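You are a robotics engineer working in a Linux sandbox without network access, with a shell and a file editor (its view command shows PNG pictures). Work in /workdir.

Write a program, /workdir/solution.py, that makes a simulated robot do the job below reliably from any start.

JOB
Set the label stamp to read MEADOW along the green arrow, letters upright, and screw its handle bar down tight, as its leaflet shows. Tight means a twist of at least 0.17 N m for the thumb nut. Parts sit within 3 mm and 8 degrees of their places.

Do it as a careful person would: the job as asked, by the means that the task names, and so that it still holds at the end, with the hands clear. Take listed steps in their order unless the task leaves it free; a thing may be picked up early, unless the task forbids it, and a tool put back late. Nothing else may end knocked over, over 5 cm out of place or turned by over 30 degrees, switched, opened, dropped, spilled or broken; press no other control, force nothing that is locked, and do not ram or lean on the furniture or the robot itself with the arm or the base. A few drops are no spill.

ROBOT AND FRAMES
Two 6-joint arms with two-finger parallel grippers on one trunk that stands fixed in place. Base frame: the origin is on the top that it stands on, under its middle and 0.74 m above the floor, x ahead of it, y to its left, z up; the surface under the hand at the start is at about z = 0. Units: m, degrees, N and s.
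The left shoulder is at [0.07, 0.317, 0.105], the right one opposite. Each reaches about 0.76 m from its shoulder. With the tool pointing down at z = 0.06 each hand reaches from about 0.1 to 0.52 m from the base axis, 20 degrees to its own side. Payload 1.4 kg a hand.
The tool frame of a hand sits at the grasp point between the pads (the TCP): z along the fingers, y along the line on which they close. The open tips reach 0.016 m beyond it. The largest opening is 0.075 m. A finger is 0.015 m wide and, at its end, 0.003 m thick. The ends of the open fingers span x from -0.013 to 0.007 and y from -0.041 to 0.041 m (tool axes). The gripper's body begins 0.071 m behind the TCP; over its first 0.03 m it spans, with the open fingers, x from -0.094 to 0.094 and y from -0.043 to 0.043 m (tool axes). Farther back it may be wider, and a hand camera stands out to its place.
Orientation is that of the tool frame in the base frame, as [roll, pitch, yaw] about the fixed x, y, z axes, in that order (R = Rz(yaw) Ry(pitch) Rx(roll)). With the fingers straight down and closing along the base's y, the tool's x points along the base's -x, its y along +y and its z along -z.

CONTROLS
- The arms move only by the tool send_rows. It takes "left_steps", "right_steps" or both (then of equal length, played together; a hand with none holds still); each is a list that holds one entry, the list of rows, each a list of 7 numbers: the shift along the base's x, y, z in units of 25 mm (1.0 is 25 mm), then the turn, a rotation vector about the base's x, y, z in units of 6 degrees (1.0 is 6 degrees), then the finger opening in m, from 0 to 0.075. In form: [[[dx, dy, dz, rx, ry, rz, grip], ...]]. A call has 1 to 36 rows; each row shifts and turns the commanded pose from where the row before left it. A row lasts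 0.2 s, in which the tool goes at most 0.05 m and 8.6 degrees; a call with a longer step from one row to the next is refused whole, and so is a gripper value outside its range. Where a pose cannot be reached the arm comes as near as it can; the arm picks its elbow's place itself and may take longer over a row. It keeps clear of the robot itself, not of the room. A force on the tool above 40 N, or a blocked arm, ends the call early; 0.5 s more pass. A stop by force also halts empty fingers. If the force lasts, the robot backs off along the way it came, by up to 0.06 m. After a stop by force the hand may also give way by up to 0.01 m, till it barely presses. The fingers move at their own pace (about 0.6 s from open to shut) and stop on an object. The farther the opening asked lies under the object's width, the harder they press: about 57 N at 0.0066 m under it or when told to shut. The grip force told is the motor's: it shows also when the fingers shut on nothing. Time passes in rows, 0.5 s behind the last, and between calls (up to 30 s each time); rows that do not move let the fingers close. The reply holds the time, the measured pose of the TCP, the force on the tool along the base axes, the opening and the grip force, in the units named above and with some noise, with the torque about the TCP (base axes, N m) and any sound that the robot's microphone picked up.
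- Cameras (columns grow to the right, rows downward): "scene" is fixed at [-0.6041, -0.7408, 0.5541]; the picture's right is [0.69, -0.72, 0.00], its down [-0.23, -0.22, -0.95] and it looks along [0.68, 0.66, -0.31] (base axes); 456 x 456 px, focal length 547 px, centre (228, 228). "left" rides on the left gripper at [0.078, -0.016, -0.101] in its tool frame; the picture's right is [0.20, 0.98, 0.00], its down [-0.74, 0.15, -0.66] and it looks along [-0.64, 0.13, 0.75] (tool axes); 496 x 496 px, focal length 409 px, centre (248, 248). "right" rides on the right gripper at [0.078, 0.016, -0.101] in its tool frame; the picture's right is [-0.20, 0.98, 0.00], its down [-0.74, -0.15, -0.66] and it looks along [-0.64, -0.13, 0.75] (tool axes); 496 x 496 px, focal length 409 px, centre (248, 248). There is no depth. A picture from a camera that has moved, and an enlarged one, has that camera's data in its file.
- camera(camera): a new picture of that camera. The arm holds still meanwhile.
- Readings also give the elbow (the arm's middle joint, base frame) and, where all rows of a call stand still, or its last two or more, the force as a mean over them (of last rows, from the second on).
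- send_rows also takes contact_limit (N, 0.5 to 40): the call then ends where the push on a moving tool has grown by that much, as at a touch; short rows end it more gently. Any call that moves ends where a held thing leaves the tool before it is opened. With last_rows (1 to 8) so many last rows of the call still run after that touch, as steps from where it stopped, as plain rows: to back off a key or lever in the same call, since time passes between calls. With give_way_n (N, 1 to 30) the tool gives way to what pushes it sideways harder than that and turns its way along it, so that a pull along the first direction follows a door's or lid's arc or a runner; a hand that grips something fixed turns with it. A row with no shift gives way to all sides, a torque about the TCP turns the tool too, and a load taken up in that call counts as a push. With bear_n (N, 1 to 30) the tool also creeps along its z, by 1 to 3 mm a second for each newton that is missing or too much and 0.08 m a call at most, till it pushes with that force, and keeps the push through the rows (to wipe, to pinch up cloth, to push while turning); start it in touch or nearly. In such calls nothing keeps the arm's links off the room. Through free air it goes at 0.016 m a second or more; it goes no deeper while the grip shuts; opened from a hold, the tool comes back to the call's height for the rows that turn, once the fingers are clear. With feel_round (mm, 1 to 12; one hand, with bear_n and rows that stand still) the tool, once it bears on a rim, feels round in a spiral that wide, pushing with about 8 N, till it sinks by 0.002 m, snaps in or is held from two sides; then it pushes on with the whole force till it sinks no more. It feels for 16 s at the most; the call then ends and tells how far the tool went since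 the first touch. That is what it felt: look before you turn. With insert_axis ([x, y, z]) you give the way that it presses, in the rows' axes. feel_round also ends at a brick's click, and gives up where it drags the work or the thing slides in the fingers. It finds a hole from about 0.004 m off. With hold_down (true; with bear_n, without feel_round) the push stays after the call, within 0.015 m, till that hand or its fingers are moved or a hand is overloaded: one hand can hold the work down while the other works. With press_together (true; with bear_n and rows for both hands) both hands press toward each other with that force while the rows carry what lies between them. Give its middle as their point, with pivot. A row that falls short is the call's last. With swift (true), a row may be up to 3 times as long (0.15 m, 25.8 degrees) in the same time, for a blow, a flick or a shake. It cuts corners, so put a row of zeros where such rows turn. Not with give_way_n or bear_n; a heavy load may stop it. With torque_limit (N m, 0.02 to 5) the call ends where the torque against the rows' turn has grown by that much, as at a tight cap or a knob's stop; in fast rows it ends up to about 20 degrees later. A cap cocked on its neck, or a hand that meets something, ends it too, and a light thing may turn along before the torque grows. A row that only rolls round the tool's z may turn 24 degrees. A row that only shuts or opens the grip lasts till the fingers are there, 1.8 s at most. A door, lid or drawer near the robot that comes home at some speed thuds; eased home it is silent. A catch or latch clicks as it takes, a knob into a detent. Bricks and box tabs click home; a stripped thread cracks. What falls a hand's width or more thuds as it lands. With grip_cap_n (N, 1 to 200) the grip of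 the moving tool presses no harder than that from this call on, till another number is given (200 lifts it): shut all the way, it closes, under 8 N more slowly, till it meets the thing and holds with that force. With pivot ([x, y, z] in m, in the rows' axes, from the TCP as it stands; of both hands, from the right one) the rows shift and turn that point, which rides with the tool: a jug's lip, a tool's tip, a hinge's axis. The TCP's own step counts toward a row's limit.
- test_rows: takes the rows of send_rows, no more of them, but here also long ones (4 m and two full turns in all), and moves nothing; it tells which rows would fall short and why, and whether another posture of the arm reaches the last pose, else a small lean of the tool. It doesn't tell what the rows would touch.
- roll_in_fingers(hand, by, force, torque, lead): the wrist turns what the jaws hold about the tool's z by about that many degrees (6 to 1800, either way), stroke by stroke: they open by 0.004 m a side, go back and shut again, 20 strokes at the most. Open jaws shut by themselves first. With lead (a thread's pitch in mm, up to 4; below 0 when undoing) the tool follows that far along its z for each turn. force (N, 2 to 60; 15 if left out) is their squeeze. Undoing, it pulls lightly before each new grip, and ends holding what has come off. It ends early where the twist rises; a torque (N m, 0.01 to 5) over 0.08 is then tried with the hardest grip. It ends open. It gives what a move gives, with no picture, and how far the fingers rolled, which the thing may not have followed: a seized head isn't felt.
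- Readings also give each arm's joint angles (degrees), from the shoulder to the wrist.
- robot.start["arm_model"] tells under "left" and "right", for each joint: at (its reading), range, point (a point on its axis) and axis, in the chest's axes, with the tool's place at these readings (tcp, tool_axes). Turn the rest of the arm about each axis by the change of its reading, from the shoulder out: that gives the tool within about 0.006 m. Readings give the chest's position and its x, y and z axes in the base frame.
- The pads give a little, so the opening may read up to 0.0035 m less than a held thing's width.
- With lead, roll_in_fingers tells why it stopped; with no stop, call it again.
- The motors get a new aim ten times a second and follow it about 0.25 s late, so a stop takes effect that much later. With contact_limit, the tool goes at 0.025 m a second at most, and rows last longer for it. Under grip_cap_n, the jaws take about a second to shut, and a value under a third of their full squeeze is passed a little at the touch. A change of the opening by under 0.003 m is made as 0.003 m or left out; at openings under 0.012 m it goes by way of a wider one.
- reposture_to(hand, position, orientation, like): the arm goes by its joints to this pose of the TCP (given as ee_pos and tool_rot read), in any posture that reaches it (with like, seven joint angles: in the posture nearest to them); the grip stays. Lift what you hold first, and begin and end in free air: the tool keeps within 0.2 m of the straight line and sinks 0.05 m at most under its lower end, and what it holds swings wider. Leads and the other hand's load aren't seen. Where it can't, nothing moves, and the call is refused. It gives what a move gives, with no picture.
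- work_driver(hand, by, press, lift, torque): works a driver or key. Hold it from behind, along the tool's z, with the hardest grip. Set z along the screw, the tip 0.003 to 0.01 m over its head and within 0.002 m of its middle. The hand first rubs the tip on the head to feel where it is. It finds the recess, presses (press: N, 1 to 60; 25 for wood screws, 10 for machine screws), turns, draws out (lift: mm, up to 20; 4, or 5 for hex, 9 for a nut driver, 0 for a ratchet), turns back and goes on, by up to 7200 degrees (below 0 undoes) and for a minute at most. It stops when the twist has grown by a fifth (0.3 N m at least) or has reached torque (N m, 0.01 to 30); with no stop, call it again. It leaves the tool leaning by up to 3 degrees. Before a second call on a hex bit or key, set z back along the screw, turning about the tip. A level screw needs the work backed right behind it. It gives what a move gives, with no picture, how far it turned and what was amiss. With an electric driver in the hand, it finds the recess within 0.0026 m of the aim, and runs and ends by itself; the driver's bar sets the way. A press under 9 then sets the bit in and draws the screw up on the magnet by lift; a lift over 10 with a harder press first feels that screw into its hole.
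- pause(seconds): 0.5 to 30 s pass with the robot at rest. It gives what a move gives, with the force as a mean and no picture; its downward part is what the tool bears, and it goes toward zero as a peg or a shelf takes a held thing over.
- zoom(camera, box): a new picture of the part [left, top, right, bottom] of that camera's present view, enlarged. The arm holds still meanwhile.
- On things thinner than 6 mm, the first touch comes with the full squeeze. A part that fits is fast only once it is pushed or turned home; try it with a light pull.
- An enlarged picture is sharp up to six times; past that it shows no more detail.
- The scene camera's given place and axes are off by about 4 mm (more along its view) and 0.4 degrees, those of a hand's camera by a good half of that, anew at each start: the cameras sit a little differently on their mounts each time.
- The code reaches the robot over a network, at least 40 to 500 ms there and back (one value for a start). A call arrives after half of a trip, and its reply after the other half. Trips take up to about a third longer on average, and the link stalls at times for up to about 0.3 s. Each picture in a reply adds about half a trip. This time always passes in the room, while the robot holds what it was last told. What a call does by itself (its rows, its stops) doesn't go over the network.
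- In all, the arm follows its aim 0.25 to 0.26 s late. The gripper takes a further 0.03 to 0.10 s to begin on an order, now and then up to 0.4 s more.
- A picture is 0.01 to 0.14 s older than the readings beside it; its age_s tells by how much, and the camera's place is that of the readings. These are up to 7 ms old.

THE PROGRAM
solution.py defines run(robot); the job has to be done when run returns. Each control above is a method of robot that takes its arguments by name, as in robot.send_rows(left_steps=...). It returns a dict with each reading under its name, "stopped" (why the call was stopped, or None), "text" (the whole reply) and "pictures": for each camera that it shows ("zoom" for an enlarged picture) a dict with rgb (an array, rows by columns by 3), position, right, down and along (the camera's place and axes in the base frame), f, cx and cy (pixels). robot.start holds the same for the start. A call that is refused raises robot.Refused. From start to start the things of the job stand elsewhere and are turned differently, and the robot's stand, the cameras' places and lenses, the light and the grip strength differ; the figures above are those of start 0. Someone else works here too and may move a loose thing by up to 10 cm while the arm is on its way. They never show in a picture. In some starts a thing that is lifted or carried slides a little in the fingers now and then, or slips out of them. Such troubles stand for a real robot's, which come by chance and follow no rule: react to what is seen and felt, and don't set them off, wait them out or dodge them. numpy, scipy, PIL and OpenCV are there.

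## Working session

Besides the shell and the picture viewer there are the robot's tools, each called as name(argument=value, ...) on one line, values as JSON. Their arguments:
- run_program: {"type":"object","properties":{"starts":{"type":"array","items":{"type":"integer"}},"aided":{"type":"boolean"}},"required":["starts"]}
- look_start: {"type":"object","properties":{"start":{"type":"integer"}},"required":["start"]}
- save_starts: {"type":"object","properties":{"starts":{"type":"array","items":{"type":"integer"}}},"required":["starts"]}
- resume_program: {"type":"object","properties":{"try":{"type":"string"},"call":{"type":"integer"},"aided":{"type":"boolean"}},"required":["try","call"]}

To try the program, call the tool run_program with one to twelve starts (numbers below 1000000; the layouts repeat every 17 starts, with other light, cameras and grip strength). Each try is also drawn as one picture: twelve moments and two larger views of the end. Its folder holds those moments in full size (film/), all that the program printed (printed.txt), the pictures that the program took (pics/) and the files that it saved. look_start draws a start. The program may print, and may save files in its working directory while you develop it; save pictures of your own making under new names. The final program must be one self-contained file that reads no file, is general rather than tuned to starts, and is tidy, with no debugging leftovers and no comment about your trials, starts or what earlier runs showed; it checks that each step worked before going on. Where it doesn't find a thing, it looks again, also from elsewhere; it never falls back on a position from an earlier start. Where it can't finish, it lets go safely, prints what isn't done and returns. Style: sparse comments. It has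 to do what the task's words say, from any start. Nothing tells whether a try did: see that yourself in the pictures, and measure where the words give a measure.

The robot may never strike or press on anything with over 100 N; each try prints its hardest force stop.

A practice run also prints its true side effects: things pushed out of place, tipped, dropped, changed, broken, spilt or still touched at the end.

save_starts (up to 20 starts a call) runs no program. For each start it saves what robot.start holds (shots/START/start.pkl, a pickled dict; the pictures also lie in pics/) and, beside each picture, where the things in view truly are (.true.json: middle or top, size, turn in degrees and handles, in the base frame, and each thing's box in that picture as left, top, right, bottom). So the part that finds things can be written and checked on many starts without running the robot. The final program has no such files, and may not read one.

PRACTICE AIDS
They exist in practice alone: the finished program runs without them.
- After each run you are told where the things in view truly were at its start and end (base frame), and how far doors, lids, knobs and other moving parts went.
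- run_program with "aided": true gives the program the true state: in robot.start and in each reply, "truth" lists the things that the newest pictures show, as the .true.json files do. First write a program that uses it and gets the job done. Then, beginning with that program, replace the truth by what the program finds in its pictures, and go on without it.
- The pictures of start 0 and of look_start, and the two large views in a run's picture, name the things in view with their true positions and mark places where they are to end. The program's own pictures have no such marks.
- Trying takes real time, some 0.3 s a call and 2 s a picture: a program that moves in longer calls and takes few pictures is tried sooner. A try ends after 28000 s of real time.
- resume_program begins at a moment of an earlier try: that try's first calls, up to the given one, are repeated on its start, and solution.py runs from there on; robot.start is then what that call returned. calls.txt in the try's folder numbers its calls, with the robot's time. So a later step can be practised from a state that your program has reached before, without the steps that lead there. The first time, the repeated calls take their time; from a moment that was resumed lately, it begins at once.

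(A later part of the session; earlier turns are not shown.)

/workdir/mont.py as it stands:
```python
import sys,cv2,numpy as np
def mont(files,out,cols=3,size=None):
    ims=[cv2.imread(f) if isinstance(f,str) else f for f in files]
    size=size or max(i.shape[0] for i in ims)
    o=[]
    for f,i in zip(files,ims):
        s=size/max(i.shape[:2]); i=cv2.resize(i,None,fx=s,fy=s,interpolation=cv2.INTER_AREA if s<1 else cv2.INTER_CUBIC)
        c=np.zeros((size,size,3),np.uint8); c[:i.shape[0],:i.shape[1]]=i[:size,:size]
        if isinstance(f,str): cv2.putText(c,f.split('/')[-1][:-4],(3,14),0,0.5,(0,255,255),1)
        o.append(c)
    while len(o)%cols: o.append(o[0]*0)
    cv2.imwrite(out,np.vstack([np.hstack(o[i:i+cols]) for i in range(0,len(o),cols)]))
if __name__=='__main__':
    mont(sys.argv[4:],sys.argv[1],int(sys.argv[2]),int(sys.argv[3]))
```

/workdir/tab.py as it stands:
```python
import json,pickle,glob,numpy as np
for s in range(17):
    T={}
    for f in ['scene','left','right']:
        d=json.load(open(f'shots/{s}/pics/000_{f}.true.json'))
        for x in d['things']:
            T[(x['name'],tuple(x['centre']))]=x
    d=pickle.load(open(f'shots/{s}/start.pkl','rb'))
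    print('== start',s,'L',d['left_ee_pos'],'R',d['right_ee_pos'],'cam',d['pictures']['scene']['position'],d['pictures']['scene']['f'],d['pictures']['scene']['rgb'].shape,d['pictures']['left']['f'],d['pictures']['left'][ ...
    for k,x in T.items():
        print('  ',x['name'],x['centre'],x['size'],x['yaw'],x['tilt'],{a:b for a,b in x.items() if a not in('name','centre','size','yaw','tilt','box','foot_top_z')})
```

```bash
cd /workdir && cat dev/v2.py dev/a2.py dev/dbg.py dev/geo.py
```

```text
from scipy.spatial import ConvexHull
MM = 0.001
ANY, BRIGHT, GREEN = np.zeros(3), np.ones(3) / 3 ** 0.5, np.array([-0.85, 0.1, -0.5])

def corners(x, y, z):
    return np.array([[a, b, c] for a in x for b in y for c in z], float)

def ring(r, z, x=0.0, n=16):
    a = np.arange(n) * 2 * np.pi / n
    return np.c_[x + r * np.cos(a), r * np.sin(a), np.full(n, float(z))]

def rect(x0, x1, y0, y1, z):
    return np.array([[x0, y0, z], [x1, y0, z], [x1, y1, z], [x0, y1, z]], float)

class Solid:
    def __init__(self, points_mm):
        self.points = np.asarray(points_mm, float) * MM
        self.planes = np.unique(ConvexHull(self.points).equations.round(7), axis=0)

    def hides(self, eye, P, grow):
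        n, d = self.planes[:, :3], self.planes[:, 3] - grow
        a = n @ eye + d
        b = (P - eye) @ n.T
        b[np.abs(b) < 1e-12] = 1e-12
        t = -a / b
        enter = np.where(b < 0, t, -np.inf).max(1)
        leave = np.where(b > 0, t, np.inf).min(1)
        return (enter < leave) & (enter < 1) & (leave > 0)

class Shape:
    """Edges (points, tangents, the colour of their left side), round walls, and the solids that hide them."""
    def __init__(self):
        self.rows, self.walls, self.solids = np.zeros((0, 13)), [], []

    def line(self, a, b, step, colour=ANY, weight=1.0, facing=(0, 0, 0), trim=0.8):
        a, b = np.array(a, float), np.array(b, float)
        size = np.linalg.norm(b - a)
        trim = min(trim, size / 3)
        n = max(1, round((size - 2 * trim) / step))
        t = (b - a) / size
        P = (a + np.outer(trim + (np.arange(n) + 0.5) / n * (size - 2 * trim), t)) * MM
        self.rows = np.vstack([self.rows, np.c_[P, np.tile(np.r_[t, colour, weight, facing], (n, 1))]])

    def loop(self, points, step, *args, **kw):
        for a, b in zip(points, np.roll(points, -1, 0)):
            self.line(a, b, step, *args, **kw)

    def circle(self, r, z, x=0.0, n=32, colour=ANY, weight=1.0, facing=(0, 0, 0)):
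        P = ring(r, z, x, n)
        t = np.cross(EZ, P - [x, 0, z]) / r
        self.rows = np.vstack([self.rows, np.c_[P * MM, t, np.tile(np.r_[colour, weight, facing], (n, 1))]])

    def wall(self, r, z0, z1, x=0.0, n=6, colour=ANY, weight=1.0):
        self.walls.append((r * MM, np.linspace(z0, z1, n + 2)[1:-1] * MM, x * MM, colour, weight))

    def visible(self, X, blockers=()):
        """The edges seen with the shape at pose X in the camera; blockers are (solid, pose in the camera, margin)."""
        eye = inv(X)[:3, 3]
        rows = [self.rows]
        for r, zs, x, colour, weight in self.walls:
            d = np.hypot(eye[0] - x, eye[1])
            if d > 1.5 * r:
                for s in (-1, 1):
                    a = np.arctan2(eye[1], eye[0] - x) + s * np.arccos(r / d)
                    rows.append([np.r_[x + r * np.cos(a), r * np.sin(a), z, 0, 0, s, colour, weight, 0, 0, 0] for z in zs])
        rows = np.vstack(rows)
        sight = eye - rows[:, :3]
        facing = rows[:, 10:]
        rows = rows[~facing.any(1) | ((sight * facing).sum(1) > 0.2 * np.linalg.norm(sight, axis=1))]
        for solid in self.solids:
            rows = rows[~solid.hides(eye, rows[:, :3], -0.25 * MM)]
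        for solid, Y, margin in blockers:
            Z = inv(Y)
            rows = rows[~solid.hides(Z[:3, 3], carry(Z @ X, rows[:, :3]), margin)]
        return rows

class View:
    def __init__(self, pic):
        self.rgb = np.asarray(pic["rgb"])
        self.f, self.c = pic["f"], np.array([pic["cx"], pic["cy"]]) - 0.5
        self.size = np.array(self.rgb.shape[1::-1])
        self.told = pose(ortho(np.array([pic["right"], pic["down"], pic["along"]]).T), pic["position"])
        self.img = cv2.GaussianBlur(self.rgb.astype(np.float32), (0, 0), 0.7)
        self.blockers = []

    def project(self, P):
        P = np.atleast_2d(P)
        return self.c + self.f * P[:, :2] / np.maximum(P[:, 2:], 1e-4)

    def rays(self, uv):
        uv = np.atleast_2d(uv)
        return np.c_[(uv - self.c) / self.f, np.ones(len(uv))]

    def inside(self, uv, border=0):
        return ((uv > border) & (uv < self.size - 1 - border)).all(-1)

    def sample(self, uv, img=None):
        uv = np.float32(uv)
        return cv2.remap(self.img if img is None else img, uv[..., 0], uv[..., 1], cv2.INTER_LINEAR, borderMode=cv2.BORDER_REPLICATE)

    def edges(self, shape, X):
        rows = shape.visible(X, self.blockers)
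        P = carry(X, rows[:, :3])
        uv = self.project(P)
        t = self.project(P + rows[:, 3:6] @ X[:3, :3].T * 1e-4) - uv
        t /= np.linalg.norm(t, axis=1)[:, None] + 1e-12
        ok = self.inside(uv, 3) & (P[:, 2] > 0.02)
        return rows[ok], uv[ok], np.c_[t[ok, 1], -t[ok, 0]]

    def response(self, rows, uv, n, reach):
        """Edge strength at whole pixel steps along each normal."""
        s = np.arange(-reach - 2, reach + 3)
        line = uv[:, None] + s[:, None] * n[:, None]
        t = (n[:, ::-1] * [1, -1])[:, None]
        prof = (self.sample(line) + self.sample(line + 1.3 * t) + self.sample(line - 1.3 * t)) / 3
        g = (prof[:, 2:] - prof[:, :-2]) / np.sqrt((prof[:, 2:] + prof[:, :-2]).mean(2, keepdims=True) / 200 + 0.15)
        colour = rows[:, None, 6:9]
        tint = g - g.mean(2, keepdims=True)
        return np.where(colour.any(2), (g * colour).sum(2), np.sqrt((g ** 2).sum(2) + 2 * (tint ** 2).sum(2)))

    def measure(self, rows, uv, n, reach):
        g = self.response(rows, uv, n, reach)
        s = np.arange(-reach, reach + 1)
        a, b, c = g[:, :-2], g[:, 1:-1], g[:, 2:]
        merit = np.where((b >= a) & (b > c) & (b > 8), np.sqrt(np.abs(b)) * np.exp(-0.5 * (s / (0.7 * reach)) ** 2), 0)
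        i, k = np.arange(len(g)), merit.argmax(1)
        a, b, c = a[i, k], b[i, k], c[i, k]
        shift = s[k] + 0.5 * (c - a) / np.maximum(2 * b - a - c, 1e-3)
        found = merit[i, k] > 0
        return np.where(found, shift, 0), np.where(found, np.clip(b / 30, 0, 1), 0)

def nudge(X, d):
    return X @ pose(rot(d[3:]), d[:3])

def gap(A, B):
    D = inv(A) @ B
    return np.r_[D[:3, 3], unrot(D[:3, :3])]

def fit(views, shape, X, prior, sigma, reaches=(8, 5, 3, 2, 2)):
    """Fits the pose X in the camera to the edges in the views. Gives it, the share of edges matched and their information."""
    hold = np.diag(1 / np.asarray(sigma, float) ** 2) if np.ndim(sigma) == 1 else sigma
    share, info = 0.0, np.zeros((6, 6))
    for reach in reaches:
        found = []
        for v in views:
            rows, uv, n = v.edges(shape, X)
            if len(rows):
                shift, strength = v.measure(rows, uv, n, reach)
                found.append((v, rows, uv + shift[:, None] * n, n, strength))
        if sum(len(f[1]) for f in found) < 8:
            return X, 0.0, np.zeros((6, 6))
        for scale in (0.5, 0.35, 0.25):
            info, pull, matched, total = np.zeros((6, 6)), np.zeros(6), 0, 0
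            for v, rows, target, n, strength in found:
                P = carry(X, rows[:, :3])
                e = ((target - v.project(P)) * n).sum(1)
                d = np.c_[n, -(n * P[:, :2]).sum(1) / P[:, 2]] * (v.f / P[:, 2:]) @ X[:3, :3]
                J = np.c_[d, np.cross(rows[:, :3], d)]
                w = strength * rows[:, 9] / (1 + (e / (scale * reach)) ** 2) ** 2
                info += (J.T * w) @ J
                pull += J.T @ (w * e)
                matched += (rows[:, 9] * (strength > 0.3) * (np.abs(e) < 1.2)).sum()
                total += rows[:, 9].sum()
            X = nudge(X, np.linalg.solve(info + hold, pull - hold @ gap(prior, X)))
        share = matched / total
    return X, share, info

def slide(view, shape, X, reach, turns=(0,)):
    """Swings the shape across the picture, and turns it about its z, to where its edges match best."""
    step = max(1, round(reach / 22))
    blur = cv2.GaussianBlur(view.img, (0, 0), 0.9 * step)
    gx, gy = (cv2.Sobel(blur, -1, *o) / 4 * step for o in ((1, 0), (0, 1)))
    s = np.arange(-reach, reach + 1, step)
    grid = np.stack(np.meshgrid(s, s), -1).reshape(-1, 2)
    best = (-1, X)
    for turn in turns:
        Y = X @ pose(rz(turn))
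        rows, uv, n = view.edges(shape, Y)
        if len(rows) < 8:
            continue
        pick = np.linspace(0, len(rows) - 1, min(len(rows), 150)).astype(int)
        rows, uv, n = rows[pick], uv[pick], n[pick]
        at = uv[:, None] + grid
        g = view.sample(at, gx) * n[:, :1, None] + view.sample(at, gy) * n[:, 1:, None]
        colour = rows[:, None, 6:9]
        g = np.where(colour.any(2), (g * colour).sum(2), np.linalg.norm(g, axis=2)) * view.inside(at)
        score = rows[:, 9] @ np.tanh(g / 35) / rows[:, 9].sum()
        k = score.argmax()
        if score[k] > best[0]:
            a, b = view.rays([uv.mean(0), uv.mean(0) + grid[k]])
            best = (score[k], pose(rot(np.cross(a / np.linalg.norm(a), b / np.linalg.norm(b)))) @ Y)
    return best[1], best[0]
LOG=[]
def dump(): pickle.dump(LOG,open('log.pkl','wb'))
class A:
    def __init__(s,robot,h):
        s.r=robot;s.h=h;s.k=Chain(robot.start,h);s.upd(robot.start);s.qc=s.q.copy();s.g=0.075
        s.sync(s.q)
    def upd(s,r):
        s.last=r;s.T=read_pose(r,s.h);s.q=s.k.ik(s.T)
    def sync(s,q):
        T=s.k.fk(q)
        r=s.r.reposture_to(hand=s.h,position=T[:3,3].tolist(),orientation=Rotation.from_matrix(T[:3,:3]).as_euler('xyz',degrees=True).tolist())
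        s.qc=np.array(q);s.upd(r);LOG.append(('sync',s.h,s.qc.copy(),r)); return r
    def rows(s,qs,hold=1,**k):
        rows=[];T0=s.k.fk(s.qc)
        for q in qs:
            T=s.k.fk(q); rows.append([*map(float,(T[:3,3]-T0[:3,3])/.025),*map(float,np.degrees(unrot(T[:3,:3]@T0[:3,:3].T))/6),s.g]);T0=T
        rows+=[[0]*6+[s.g]]*hold
        for i in range(0,len(rows),36):
            r=s.r.send_rows(**{s.h+'_steps':[rows[i:i+36]]},**k)
            if r['stopped']: print('STOP',r['stopped'])
        if len(qs): s.qc=np.array(qs[-1])
        s.upd(r);LOG.append(('go',s.h,s.qc.copy(),r)); return r
    def goq(s,q,**k):
        assert s.k.margin(q)>0.5,q
        A,B=s.k.fk(s.qc),s.k.fk(q)
        n=int(max(1,np.ceil(np.linalg.norm(A[:3,3]-B[:3,3])/.025),np.ceil(np.abs(q-s.qc).sum()/7)))
        return s.rows([s.qc+(q-s.qc)*i/n for i in range(1,n+1)],**k)
    def go(s,T,step=0.02,**k):
        A=s.k.fk(s.qc); d=T[:3,3]-A[:3,3]; w=unrot(T[:3,:3]@A[:3,:3].T)
        n=int(max(1,np.ceil(np.linalg.norm(d)/step),np.ceil(np.degrees(np.linalg.norm(w))/7)))
        qs=[s.k.ik(pose(rot(w*i/n)@A[:3,:3],A[:3,3]+d*i/n)) for i in range(1,n+1)]
        assert min(s.k.margin(q) for q in qs)>0.3
        return s.rows(qs,**k)
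    def pic(s,box=None,cam=None):
        r=s.r.camera(camera=cam or s.h) if box is None else s.r.zoom(camera=cam or s.h,box=box)
        LOG.append(('pic',s.h,s.qc.copy(),r,s.last)); return r
def draw(v,items,s=2,crop=None):
    im=cv2.resize(v.rgb[...,::-1],None,fx=s,fy=s,interpolation=cv2.INTER_CUBIC)
    for sh,X in items:
        rows,uv,n=v.edges(sh,X)
        if not len(rows): continue
        d,st=v.measure(rows,uv,n,2)
        for u,a,b in zip(uv,d,st):
            col=(0,255,0) if b>.3 and abs(a)<.6 else (0,255,255) if b>.3 and abs(a)<1.2 else (0,0,255)
            cv2.circle(im,tuple(np.int32(((u+.5)*s-.5)*16)),16,col,-1,cv2.LINE_AA,4)
    return im
import numpy as np, cv2, pickle
from scipy.spatial.transform import Rotation as Rot
from scipy.optimize import least_squares
def rz(d): return Rot.from_euler('z',d,degrees=True).as_matrix()
def camR(c):
    u,_,v=np.linalg.svd(np.array([c['right'],c['down'],c['along']]).T); return u@v
def proj(c,P):
    X=(np.atleast_2d(P)-c['position'])@camR(c)
    return np.c_[c['cx']+c['f']*X[:,0]/X[:,2],c['cy']+c['f']*X[:,1]/X[:,2]]-0.5
def show(c,polys,s=2,crop=None):
    im=cv2.resize(c['rgb'][...,::-1],None,fx=s,fy=s,interpolation=cv2.INTER_CUBIC)
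    for P in polys:
        u=(proj(c,P)+.5)*s-.5
        cv2.polylines(im,[np.int32(u*16)],False,(255,0,255),1,cv2.LINE_AA,4)
    return im
def rectify(c,R,t,x0,x1,y0,y1,z,res=10):
    xs=x0+(np.arange(int((x1-x0)*res))+.5)/res; ys=y1-(np.arange(int((y1-y0)*res))+.5)/res
    X,Y=np.meshgrid(xs,ys); P=np.c_[X.ravel(),Y.ravel(),np.full(X.size,z)]/1000
    u=proj(c,P@R.T+t).astype(np.float32).reshape(*X.shape,2)
    return cv2.remap(c['rgb'],u[...,0],u[...,1],cv2.INTER_CUBIC)[...,::-1].copy()
def grid(im,x0,y1,res,step=5):
    im=im.copy();H,W=im.shape[:2]
    for x in np.arange(np.ceil(x0/step)*step,x0+W/res,step):
        u=int((x-x0)*res); cv2.line(im,(u,0),(u,8),(0,255,255),1); cv2.putText(im,str(int(x)),(u-8,20),0,.35,(0,255,255),1)
    for y in np.arange(np.floor(y1/step)*step,y1-H/res,-step):
        v=int((y1-y)*res); cv2.line(im,(0,v),(8,v),(0,255,255),1); cv2.putText(im,str(int(y)),(10,v+4),0,.35,(0,255,255),1)
    return im
```

```bash
cd /workdir && cat t8.py t9.py t4.py; python3 tab.py | head -150
```

```text
exec(open('t4.py').read().split("if __name__")[0])
def finger_shape(d,w=75):
    s=Shape()
    for sg in(-1,1):
        y=sg*w/2
        zs=[15,0,-10,-20,-40]; ts=[d['t0'],d['t1'],d['t2'],d['t3'],d['t4']]
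        for i in range(4): s.line((d['xf'],y+sg*ts[i],zs[i]),(d['xf'],y+sg*ts[i+1],zs[i+1]),1.5,trim=.3)
        s.line((d['b0'],y+sg*d['i0'],13),(d['b1'],y+sg*d['i1'],-20),1.5); s.line((5,y+sg*d['i2'],d['zt']),(-3,y+sg*d['i2'],d['zt']),1.5)
        s.line((d['xf']-1,y+sg*.6,d['zt']),(d['xf']-1,y+sg*2,d['zt']),.3,weight=2,trim=0)
    return s
D={'xf':7.2,'t0':2.1,'t1':4.8,'t2':6.4,'t3':10.2,'t4':18.7,'b0':-8,'b1':-33,'zt':16,'i0':0,'i1':.3,'i2':0}
S=finger_shape(D)
items=[]
for s in range(17):
    st=pickle.load(open(f'shots/{s}/start.pkl','rb'))
    for h in('left','right'):
        v=View(st['pictures'][h]); X0=inv(v.told)@read_pose(st,h)
        X,sc=slide(v,S,X0,20); X=pose(X0[:3,:3],X[:3,3])
        items.append([[v],X,X0])
Ms={h:np.mean([inv(i[2]) for i in items[k::2]],0) for k,h in enumerate(('left','right'))}; print(np.round(Ms['left'],4).tolist(),np.round(Ms['right'],4).tolist())
fit0=fit
def fit(V,s,X,prior,sig,reaches):
    X0=[i[2] for i in items if i[0] is V][0]
    return fit0(V,s,X,X0,[.004]*3+[.002]*3,reaches)
def ref(D,free):
    for it in range(5):
        S=finger_shape(D)
        for I in items: I[1],sh,_=fit(I[0],S,I[1],0,0,(10,6,4,3,2))
        sh={k:finger_shape({**D,k:D[k]+.01}) for k in free}
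        H=np.eye(len(free))*1e-2;g=np.zeros(len(free))
        for V,X,X0 in items:
            v=V[0]; rows,uv,n=v.edges(S,X); e,w=v.measure(rows,uv,n,6 if it<2 else 3); P=carry(X,rows[:,:3])
            d=np.c_[n,-(n*P[:,:2]).sum(1)/P[:,2]]*(v.f/P[:,2:])@X[:3,:3]
            cols=[]
            for k in free:
                r2=sh[k].rows; j=((r2[None,:,:3]-rows[:,None,:3])**2).sum(2).argmin(1); dp=(r2[j,:3]-rows[:,:3])/.01; dp[np.linalg.norm(dp,axis=1)>.004]=0; cols.append((dp*d).sum(1))
            A=np.c_[d,np.cross(rows[:,:3],d),np.array(cols).T]; W=w*rows[:,9]/(1+(e/1.5)**2)
            h=(A.T*W)@A;b=A.T@(W*e); Pm=np.diag(1/np.array([.002]*3+[.002]*3)**2)*4; b[:6]-=Pm@gap(X0,X)
            K=np.linalg.solve(h[:6,:6]+Pm,np.c_[h[:6,6:],b[:6]]); H+=h[6:,6:]-h[6:,:6]@K[:,:-1]; g+=b[6:]-h[6:,:6]@K[:,-1]
        for k,a in zip(free,np.linalg.solve(H,g)): D[k]+=a
        print({k:round(float(D[k]),2) for k in D})
    return D
D['i2']=0.0;D=ref(D,[k for k in D if k not in('zt','i2')]); S=finger_shape(D)
G=[]
for I in items:
    I[1],sh,_=fit(I[0],S,I[1],0,0,(4,3,2)); g=gap(I[2],I[1]); G.append(np.r_[g[:3]*1000,np.degrees(g[3:]),sh])
G=np.array(G); print(G.mean(0),G.std(0),G.min(0),G.max(0)); print(G[[4,5,22,23,30,31]])

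L=pickle.load(open('runs/007_start15/log.pkl','rb'))
for e in L:
    if e[0]=='pic':
        h=e[1]; v=View(e[3]['pictures'][h]); X0=inv(v.told)@read_pose(e[4],h); w=e[4][h+'_grip_width']*1000
        if w<25: continue
        S=finger_shape(D,w); X,sc=slide(v,S,X0,20); X=pose(X0[:3,:3],X[:3,3]); X,sh,_=fit0([v],S,X,X0,[.004]*3+[.002]*3,(10,6,4,3,2)); print(h,w,gap(X0,X)[:3]*1000,round(sh,2))
exec(open('t4.py').read().split("if __name__")[0])
from dev.geo import rectify,grid
def block_shape(d):
    s=Shape()
    a,b,t,m=d['a'],d['b'],d['t'],d['m']
    s.loop(rect(-a,a,-b,b,t),1.5,trim=1.5); s.loop(rect(-a,a,-b,b,m),1.5,trim=1.5)
    for x,y,_ in rect(-a,a,-b,b,0): s.line((x,y,m),(x,y,t),1.5,trim=1.5)
    h=d['s']
    for x,y,_ in rect(-h,h,-h,h,0): s.line((x,y,d['c']),(x,y,m),1.5)
    s.loop(rect(-h,h,-h,h,d['c']),1.5); s.loop(rect(-d['f'],d['f'],-d['f'],d['f'],0),1.5,weight=.5)
    s.solids=[Solid(corners((-a,a),(-b,b),(m,t))),Solid(np.r_[corners((-h,h),(-h,h),(d['c'],m)),rect(-d['f'],d['f'],-d['f'],d['f'],0)])]
    return s
def nut_shape(d):
    s=Shape()
    s.circle(d['r'],d['t'],n=40); s.circle(d['r'],d['m'],n=40); s.circle(d['h'],d['t'],n=16,colour=-BRIGHT,facing=EZ); s.circle(d['hub'],0,n=30); s.wall(d['r'],d['m'],d['t']); s.wall(d['hub'],0,d['m'],n=3)
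    s.solids=[Solid(np.r_[ring(d['r'],d['t'],n=32),ring(d['r'],d['m'],n=32)]),Solid(np.r_[ring(d['hub'],0,n=32),ring(d['hub'],d['m'],n=32)])]
    return s
DB={'a':10,'b':12,'t':34,'m':17.5,'s':8,'c':2.5,'f':6.5}; DN={'r':12,'t':14,'m':4,'h':3.2,'hub':7.5}
if __name__=='__main__':
  for name,mk,D,free in(('letter block',block_shape,DB,['m','s','c','f']),('thumb nut',nut_shape,DN,['m','h','hub','t'])):
    S=mk(D); items=[];tops={}
    for s in (5,2,16,12):
        L=pickle.load(open(f'runs/005_start{s}/log.pkl','rb'))
        F=[(t,View(c),c) for t,P,c in L if t['name']==name]
        for i,(t,v,c) in enumerate(F):
            if t['tilt']: continue
            X=inv(v.told)@pose(rz(t['yaw']),[*t['centre'][:2],0])
            X,sc=slide(v,S,X,66)
            X,sh,_=fit([v],S,X,X,[.005]*3+[.01]*3,(8,6,4,3,2))
            if sh>.55: items.append([[v],X,X,s,i,c])
    fit0=fit
    def fit(V,s,X,prior,sig,reaches):
        X0=[i[2] for i in items if i[0] is V][0]
        return fit0(V,s,X,X0,[.003]*3+[.005]*3,reaches)
    D=refine(items,mk,D,free,4,5); fit=fit0
    S=mk(D)
    if name=='letter block':
        pickle.dump([(i[1],i[3],i[4],i[5]) for i in items],open('blk.pkl','wb')); ims=[draw(i[0][0],[(S,i[1])])[260:660,260:660] for i in items[5:17]]
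    else: ims+=[draw(i[0][0],[(S,i[1])])[260:660,260:660] for i in items[:6]]
  mont(ims,'m1.png',6,260)
for f in ('k2','v2','dbg'): exec(open(f'dev/{f}.py').read())
from mont import mont
from scipy.optimize import least_squares
np.set_printoptions(linewidth=200,suppress=True,precision=2)
def frame_shape(d):
    s=Shape()
    s.loop(rect(-100,100,-22,22,0),4,BRIGHT,facing=EZ)
    for i in range(6):
        x=(i-2.5)*22
        R=rect(x-d['in'],x+d['in'],-d['in'],d['in'],-d['ch'])
        s.line(R[1],R[2],3,-BRIGHT,facing=EZ,trim=2); s.line(R[3],R[0],3,-BRIGHT,facing=EZ,trim=2)
        s.line(R[0],R[1],4,-BRIGHT,.3,facing=EZ,trim=2); s.line(R[2],R[3],4,-BRIGHT,.3,facing=EZ,trim=2)
    s.loop([(d['a1'],d['ay']-d['ah'],0),(d['a2'],d['ay'],0),(d['a1'],d['ay']+d['ah'],0)],2,GREEN,facing=EZ)
    s.line((-64,d['ay']-d['aw'],0),(54,d['ay']-d['aw'],0),5,GREEN,facing=EZ);s.line((54,d['ay']+d['aw'],0),(-64,d['ay']+d['aw'],0),5,GREEN,facing=EZ)
    for x in(-d['sx'],d['sx']):
        s.wall(d['cr'],0,d['cz'],x); s.wall(d['sr'],d['cz'],d['sz']-1,x,8)
        s.circle(d['cr'],d['cz'],x,20,weight=.5); s.circle(d['cr'],0,x,20,weight=.5); s.circle(d['tr'],d['sz'],x,12,weight=.5)
        s.solids+=[Solid(np.r_[ring(d['cr'],0,x),ring(d['cr'],d['cz'],x)]),Solid(np.r_[ring(d['sr'],0,x),ring(d['sr'],d['sz'],x)])]
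    return s
D={'in':8.3,'ch':1.2,'a1':56,'a2':65,'ay':-17,'ah':4.5,'aw':1,'sx':85,'cr':7,'cz':18,'sr':3,'sz':43,'tr':2.4}
def refine(items,mk,D,free,rounds=3,reach=4):
    # items: list of [views,X]
    D=dict(D)
    for it in range(rounds):
        s=mk(D); sh={k:mk({**D,k:D[k]+.01}) for k in free}
        H=np.eye(len(free))*1e-3;g=np.zeros(len(free))
        for I in items:
            I[1],share,_=fit(I[0],s,I[1],I[1],[.02]*3+[.1]*3,(reach,3,2)); X=I[1]
            A=[];E=[];W=[]
            for v in I[0]:
                rows,uv,n=v.edges(s,X)
                if not len(rows): continue
                e,w=v.measure(rows,uv,n,reach if it<rounds-1 else 3); P=carry(X,rows[:,:3])
                d=np.c_[n,-(n*P[:,:2]).sum(1)/P[:,2]]*(v.f/P[:,2:])@X[:3,:3]
                cols=[]
                for k in free:
                    r2=sh[k].visible(X); j=((r2[None,:,:6]-rows[:,None,:6])**2*[1,1,1,1e-6,1e-6,1e-6]).sum(2).argmin(1); dp=(r2[j,:3]-rows[:,:3])/.01
                    dp[np.linalg.norm(dp,axis=1)>.004]=0
                    cols.append((dp*d).sum(1))
                A.append(np.c_[d,np.cross(rows[:,:3],d),np.array(cols).T]);E.append(e);W.append(w*rows[:,9]/(1+(e/(2 if it<rounds-1 else 1))**2))
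            if not A: continue
            A=np.vstack(A);E=np.concatenate(E);W=np.concatenate(W)
            h=(A.T*W)@A;b=A.T@(W*E); K=np.linalg.solve(h[:6,:6]+np.diag(1/np.array([.02]*3+[.1]*3)**2),np.c_[h[:6,6:],b[:6]])
            H+=h[6:,6:]-h[6:,:6]@K[:,:-1]; g+=b[6:]-h[6:,:6]@K[:,-1]
        x=np.linalg.solve(H,g)
        for k,a in zip(free,x): D[k]+=a
        print({k:round(float(D[k]),2) for k in free})
    print('sd',np.sqrt(np.diag(np.linalg.inv(H))))
    return D
if __name__=='__main__':
    S=frame_shape(D); items=[];ims=[]
    for s in (5,2,16,12):
        L=pickle.load(open(f'runs/005_start{s}/log.pkl','rb'))
        F=[(t,View(c)) for t,P,c in L if t['name']=='stamp frame']; t=F[0][0]; V=[f[1] for f in F]
        X=inv(V[0].told)@pose(rz(t['yaw']),[*t['centre'][:2],.028]); X0=X
        X,sc=slide(V[1],S,X,80)
        X,sh,_=fit(V,S,X,X,[.01]*3+[.005]*3,(10,6,4,3,2)); print(s,sc,sh); items.append([V,X])
    D=refine(items,frame_shape,D,list(D),5,6)
    S=frame_shape(D)
    mont([draw(v,[(S,X)]) for V,X in items for v in V[::2]][:6],'m1.png',3,520)
== start 0 L [0.2021, 0.6238, 0.1054] R [0.3991, -0.2933, 0.1217] cam [-0.6041 -0.7408  0.5541] 547.0 (456, 456, 3) 409.4 (496, 496, 3) [-0.0, 0.0001, 0.105]
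   letter block [0.273, 0.22, 0.017] [0.02, 0.024, 0.034] -10.0 0 {}
   letter block [0.336, 0.51, 0.017] [0.02, 0.024, 0.034] 122.0 0 {}
   letter block [0.203, 0.335, 0.017] [0.02, 0.024, 0.034] -111.0 0 {}
   letter block [0.458, 0.279, 0.017] [0.02, 0.024, 0.034] 119.0 0 {}
   letter block [0.208, 0.159, 0.017] [0.02, 0.024, 0.034] -146.0 0 {}
   letter block [0.562, 0.443, 0.017] [0.02, 0.024, 0.034] -125.0 0 {}
   handle bar [0.146, -0.076, 0.032] [0.2, 0.03, 0.064] 62.0 0 {}
   thumb nut [0.218, 0.096, 0.007] [0.024, 0.024, 0.014] -93.0 0 {}
   thumb nut [0.423, -0.019, 0.007] [0.024, 0.024, 0.014] 94.0 0 {}
   toadstool cap [0.332, -0.44, 0.01] [0.032, 0.032, 0.019] -90.0 0 {}
   toy lantern [0.242, -0.411, 0.049] [0.016, 0.016, 0.08] -90.0 0 {}
   toadstool stem [0.242, -0.453, 0.033] [0.017, 0.017, 0.047] -90.0 0 {}
   letter holder [0.337, 0.405, 0.009] [0.156, 0.116, 0.018] -90.0 0 {}
   peg holder [0.242, -0.495, 0.01] [0.21, 0.05, 0.02] -90.0 0 {}
   charcoal carton [0.237, 0.965, 0.01] [0.06, 0.04, 0.02] -96.0 0 {}
   moss tin [0.157, 0.965, 0.01] [0.049, 0.049, 0.02] -70.0 0 {}
== start 1 L [0.398, 0.2934, 0.1132] R [0.3979, -0.2935, 0.1216] cam [-0.097  -1.1545  0.6576] 626.4 (456, 456, 3) 409.4 (496, 496, 3) [0.0, 0.0, 0.105]
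   letter block [0.451, -0.013, 0.017] [0.02, 0.024, 0.034] 80.0 0 {}
   letter block [0.48, 0.28, 0.017] [0.02, 0.024, 0.034] 85.0 0 {}
   letter block [0.237, 0.224, 0.017] [0.02, 0.024, 0.034] 69.0 0 {}
   letter block [0.472, 0.222, 0.017] [0.02, 0.024, 0.034] 166.0 0 {}
   letter block [0.531, 0.35, 0.017] [0.02, 0.024, 0.034] -127.0 0 {}
   letter block [0.205, 0.16, 0.017] [0.02, 0.024, 0.034] 27.0 0 {}
   handle bar [0.348, -0.338, 0.032] [0.2, 0.03, 0.064] 150.0 0 {}
   thumb nut [0.333, -0.118, 0.007] [0.024, 0.024, 0.014] -135.0 0 {}
   thumb nut [0.21, -0.189, 0.007] [0.024, 0.024, 0.014] 148.0 0 {}
   letter holder [0.337, 0.305, 0.009] [0.156, 0.116, 0.018] -90.0 0 {}
   stamp frame [0.352, 0.06, 0.044] [0.2, 0.044, 0.055] -90.0 0 {}
   toy lantern [0.242, -0.511, 0.049] [0.016, 0.016, 0.08] -90.0 0 {}
   toadstool cap [0.332, -0.54, 0.01] [0.032, 0.032, 0.019] -90.0 0 {}
   toadstool stem [0.242, -0.553, 0.033] [0.017, 0.017, 0.047] -90.0 0 {}
   stamp leaflet [0.629, 0.065, 0.133] [0.42, 0.193, 0.265] -89.0 0 {}
   toadstool cap [0.377, -0.6, 0.01] [0.032, 0.032, 0.019] -90.0 0 {}
== start 2 L [0.3972, 0.2931, 0.1121] R [0.398, -0.2939, 0.1212] cam [ 0.0447 -0.949   0.4079] 520.0 (456, 456, 3) 409.4 (496, 496, 3) [-0.0, 0.0, 0.1049]
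   letter block [0.205, 0.003, 0.017] [0.02, 0.024, 0.034] 96.0 0 {}
   letter block [0.46, 0.027, 0.017] [0.02, 0.024, 0.034] 151.0 0 {}
   letter block [0.236, -0.105, 0.017] [0.02, 0.024, 0.034] -167.0 0 {}
   letter block [0.426, 0.115, 0.017] [0.02, 0.024, 0.034] -166.0 0 {}
   letter block [0.448, 0.171, 0.017] [0.02, 0.024, 0.034] -62.0 0 {}
   letter block [0.257, 0.024, 0.017] [0.02, 0.024, 0.034] 179.0 0 {}
   handle bar [0.268, -0.411, 0.032] [0.2, 0.03, 0.064] 102.0 0 {}
   thumb nut [0.278, -0.226, 0.007] [0.024, 0.024, 0.014] 141.0 0 {}
   thumb nut [0.485, -0.295, 0.007] [0.024, 0.024, 0.014] 165.0 0 {}
   letter holder [0.337, 0.205, 0.009] [0.156, 0.116, 0.018] -90.0 0 {}
   stamp frame [0.352, -0.04, 0.044] [0.2, 0.044, 0.055] -90.0 0 {}
   stamp leaflet [0.615, -0.042, 0.133] [0.42, 0.193, 0.265] -88.0 0 {}
   toy lantern [0.242, -0.611, 0.049] [0.016, 0.016, 0.08] -90.0 0 {}
== start 3 L [0.3977, 0.293, 0.1125] R [0.3991, -0.294, 0.1209] cam [-0.327   1.0682  0.6025] 604.9 (456, 456, 3) 409.4 (496, 496, 3) [-0.0001, 0.0, 0.105]
   letter block [0.222, 0.006, 0.017] [0.02, 0.024, 0.034] -42.0 0 {}
   letter block [0.426, -0.045, 0.017] [0.02, 0.024, 0.034] 150.0 0 {}
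   letter block [0.435, 0.194, 0.017] [0.02, 0.024, 0.034] -25.0 0 {}
   letter block [0.504, 0.286, 0.017] [0.02, 0.024, 0.034] -177.0 0 {}
   letter block [0.207, 0.236, 0.017] [0.02, 0.024, 0.034] -161.0 0 {}
   letter block [0.382, 0.4, 0.017] [0.02, 0.024, 0.034] 54.0 0 {}
   handle bar [0.162, -0.215, 0.032] [0.2, 0.03, 0.064] 89.0 0 {}
   thumb nut [0.446, 0.04, 0.007] [0.024, 0.024, 0.014] -173.0 0 {}
   letter holder [0.337, 0.205, 0.009] [0.156, 0.116, 0.018] -90.0 0 {}
   stamp frame [0.352, -0.04, 0.044] [0.2, 0.044, 0.055] -90.0 0 {}
   stamp leaflet [0.591, 0.013, 0.133] [0.42, 0.193, 0.265] -93.0 0 {}
   toadstool cap [0.332, -0.64, 0.01] [0.032, 0.032, 0.019] -90.0 0 {}
   toadstool cap [0.377, -0.7, 0.01] [0.032, 0.032, 0.019] -90.0 0 {}
   peg holder [0.242, -0.695, 0.01] [0.21, 0.05, 0.02] -90.0 0 {}
== start 4 L [0.3986, 0.2937, 0.1126] R [0.3985, -0.2941, 0.1212] cam [-0.7121  0.7029  0.6793] 626.4 (456, 456, 3) 409.4 (496, 496, 3) [-0.0001, 0.0001, 0.105]
   letter block [0.074, 0.039, 0.017] [0.02, 0.024, 0.034] 114.0 0 {}
   letter block [0.474, 0.0, 0.017] [0.02, 0.024, 0.034] -84.0 0 {}
   letter block [0.243, -0.062, 0.017] [0.02, 0.024, 0.034] -130.0 0 {}
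   letter block [0.43, 0.234, 0.017] [0.02, 0.024, 0.034] 133.0 0 {}
   letter block [0.442, -0.112, 0.017] [0.02, 0.024, 0.034] -101.0 0 {}
   letter block [0.278, 0.003, 0.017] [0.02, 0.024, 0.034] 155.0 0 {}
   handle bar [0.416, -0.305, 0.032] [0.2, 0.03, 0.064] -110.0 0 {}
   thumb nut [0.228, -0.143, 0.007] [0.024, 0.024, 0.014] -105.0 0 {}
   thumb nut [0.195, -0.025, 0.007] [0.024, 0.024, 0.014] 72.0 0 {}
   letter holder [0.337, 0.155, 0.009] [0.156, 0.116, 0.018] -90.0 0 {}
   stamp frame [0.352, -0.09, 0.044] [0.2, 0.044, 0.055] -90.0 0 {}
   stamp leaflet [0.619, -0.123, 0.133] [0.42, 0.193, 0.265] -86.0 0 {}
   toy lantern [0.242, -0.661, 0.049] [0.016, 0.016, 0.08] -90.0 0 {}
   toadstool cap [0.332, -0.69, 0.01] [0.032, 0.032, 0.019] -90.0 0 {}
   toadstool stem [0.242, -0.703, 0.033] [0.017, 0.017, 0.047] -90.0 0 {}
== start 5 L [0.3982, 0.2925, 0.1124] R [0.3984, -0.2943, 0.1215] cam [ 0.0347 -0.219   1.0263] 547.0 (456, 456, 3) 409.4 (496, 496, 3) [0.0001, 0.0001, 0.1052]
   letter block [0.389, 0.112, 0.017] [0.02, 0.024, 0.034] -179.0 0 {}
   letter block [0.125, 0.169, 0.017] [0.02, 0.024, 0.034] 179.0 0 {}
   letter block [0.177, 0.073, 0.017] [0.02, 0.024, 0.034] 81.0 0 {}
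   letter block [0.404, 0.003, 0.017] [0.02, 0.024, 0.034] 74.0 0 {}
   letter block [0.376, 0.389, 0.017] [0.02, 0.024, 0.034] 3.0 0 {}
   letter block [0.394, 0.046, 0.017] [0.02, 0.024, 0.034] 97.0 0 {}
   handle bar [0.302, -0.242, 0.032] [0.2, 0.03, 0.064] 100.0 0 {}
   thumb nut [0.229, -0.208, 0.007] [0.024, 0.024, 0.014] -63.0 0 {}
   thumb nut [0.224, 0.135, 0.007] [0.024, 0.024, 0.014] -151.0 0 {}
   letter holder [0.287, 0.305, 0.009] [0.156, 0.116, 0.018] -90.0 0 {}
   stamp frame [0.302, 0.06, 0.044] [0.2, 0.044, 0.055] -90.0 0 {}
   stamp leaflet [0.56, 0.014, 0.133] [0.42, 0.193, 0.265] -89.0 0 {}
== start 6 L [0.3981, 0.2933, 0.1116] R [0.3999, -0.2948, 0.1212] cam [-0.3146  0.5822  0.4796] 384.0 (456, 456, 3) 409.4 (496, 496, 3) [0.0001, 0.0, 0.105]
   letter block [0.109, -0.066, 0.017] [0.02, 0.024, 0.034] -3.0 0 {}
   letter block [0.207, -0.165, 0.017] [0.02, 0.024, 0.034] -139.0 0 {}
   letter block [0.435, -0.297, 0.017] [0.02, 0.024, 0.034] -108.0 0 {}
   letter block [0.271, -0.098, 0.017] [0.02, 0.024, 0.034] -180.0 0 {}
   letter block [0.221, -0.062, 0.017] [0.02, 0.024, 0.034] 97.0 0 {}
   letter block [0.464, -0.142, 0.017] [0.02, 0.024, 0.034] 165.0 0 {}
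   handle bar [0.189, -0.445, 0.032] [0.2, 0.03, 0.064] 147.0 0 {}
   thumb nut [0.232, -0.256, 0.007] [0.024, 0.024, 0.014] 146.0 0 {}
   thumb nut [0.31, -0.293, 0.007] [0.024, 0.024, 0.014] 140.0 0 {}
   stamp frame [0.352, -0.14, 0.044] [0.2, 0.044, 0.055] -90.0 0 {}
   letter holder [0.337, 0.105, 0.009] [0.156, 0.116, 0.018] -90.0 0 {}
   stamp leaflet [0.629, -0.182, 0.133] [0.42, 0.193, 0.265] -90.0 0 {}
== start 7 L [0.398, 0.2935, 0.1081] R [0.3984, -0.2942, 0.1212] cam [-0.6232  0.6717  0.6391] 587.6 (456, 456, 3) 409.4 (496, 496, 3) [-0.0001, 0.0001, 0.1049]
   letter block [0.535, 0.213, 0.017] [0.02, 0.024, 0.034] -43.0 0 {}
   letter block [0.445, -0.011, 0.017] [0.02, 0.024, 0.034] 63.0 0 {}
   letter block [0.276, -0.081, 0.017] [0.02, 0.024, 0.034] -127.0 0 {}
   letter block [0.366, 0.279, 0.017] [0.02, 0.024, 0.034] 11.0 0 {}
   letter block [0.203, 0.071, 0.017] [0.02, 0.024, 0.034] 158.0 0 {}
   letter block [0.163, -0.069, 0.017] [0.02, 0.024, 0.034] 23.0 0 {}
   handle bar [0.196, -0.2, 0.032] [0.2, 0.03, 0.064] -19.0 0 {}
   thumb nut [0.432, -0.184, 0.007] [0.024, 0.024, 0.014] -36.0 0 {}
   thumb nut [0.366, -0.358, 0.007] [0.024, 0.024, 0.014] -108.0 0 {}
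   letter holder [0.337, 0.155, 0.009] [0.156, 0.116, 0.018] -90.0 0 {}
   stamp frame [0.352, -0.09, 0.044] [0.2, 0.044, 0.055] -90.0 0 {}
   stamp leaflet [0.608, -0.058, 0.133] [0.42, 0.193, 0.265] -80.0 0 {}
   toy lantern [0.242, -0.661, 0.049] [0.016, 0.016, 0.08] -90.0 0 {}
   toadstool cap [0.332, -0.69, 0.01] [0.032, 0.032, 0.019] -90.0 0 {}
   toadstool stem [0.242, -0.703, 0.033] [0.017, 0.017, 0.047] -90.0 0 {}
== start 8 L [0.397, 0.2934, 0.1188] R [0.3983, -0.2937, 0.1223] cam [-0.275  -1.0789  0.4829] 626.4 (456, 456, 3) 409.4 (496, 496, 3) [0.0001, 0.0001, 0.1051]
   letter block [0.395, 0.147, 0.017] [0.02, 0.024, 0.034] 164.0 0 {}
   letter block [0.397, 0.069, 0.017] [0.02, 0.024, 0.034] 77.0 0 {}
   letter block [0.146, 0.286, 0.017] [0.02, 0.024, 0.034] -30.0 0 {}
   letter block [0.173, 0.073, 0.017] [0.02, 0.024, 0.034] -130.0 0 {}
   letter block [0.205, 0.386, 0.017] [0.02, 0.024, 0.034] 82.0 0 {}
   handle bar [0.119, 0.044, 0.032] [0.2, 0.03, 0.064] 89.0 0 {}
   thumb nut [0.368, -0.214, 0.007] [0.024, 0.024, 0.014] 152.0 0 {}
   thumb nut [0.264, -0.329, 0.007] [0.024, 0.024, 0.014] 130.0 0 {}
   letter holder [0.287, 0.255, 0.009] [0.156, 0.116, 0.018] -90.0 0 {}
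   stamp leaflet [0.562, 0.064, 0.133] [0.42, 0.193, 0.265] -88.0 0 {}
   stamp frame [0.302, 0.01, 0.044] [0.2, 0.044, 0.055] -90.0 0 {}
   toy lantern [0.192, -0.561, 0.049] [0.016, 0.016, 0.08] -90.0 0 {}
   toadstool stem [0.192, -0.603, 0.033] [0.017, 0.017, 0.047] -90.0 0 {}
   peg holder [0.192, -0.645, 0.01] [0.21, 0.05, 0.02] -90.0 0 {}
== start 9 L [0.3975, 0.293, 0.113] R [0.3989, -0.2934, 0.1214] cam [-0.2591  0.6003  0.5763] 459.8 (456, 456, 3) 409.4 (496, 496, 3) [0.0001, 0.0001, 0.1049]
   letter block [0.39, 0.292, 0.017] [0.02, 0.024, 0.034] 2.0 0 {}
   letter block [0.172, 0.006, 0.017] [0.02, 0.024, 0.034] 19.0 0 {}
   letter block [0.256, 0.269, 0.017] [0.02, 0.024, 0.034] 72.0 0 {}
   letter block [0.232, 0.084, 0.017] [0.02, 0.024, 0.034] 14.0 0 {}
   letter block [0.323, 0.303, 0.017] [0.02, 0.024, 0.034] 169.0 0 {}
   letter block [0.426, -0.082, 0.017] [0.02, 0.024, 0.034] 163.0 0 {}
   handle bar [0.379, -0.48, 0.032] [0.2, 0.03, 0.064] 143.0 0 {}
   thumb nut [0.274, 0.014, 0.007] [0.024, 0.024, 0.014] 77.0 0 {}
   thumb nut [0.234, -0.255, 0.007] [0.024, 0.024, 0.014] 152.0 0 {}
   letter holder [0.337, 0.155, 0.009] [0.156, 0.116, 0.018] -90.0 0 {}
   stamp frame [0.352, -0.09, 0.044] [0.2, 0.044, 0.055] -90.0 0 {}
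   stamp leaflet [0.567, 0.002, 0.133] [0.42, 0.193, 0.265] -88.0 0 {}
   toadstool stem [0.242, -0.703, 0.033] [0.017, 0.017, 0.047] -90.0 0 {}Exception ignored on flushing sys.stdout:
BrokenPipeError: [Errno 32] Broken pipe
```

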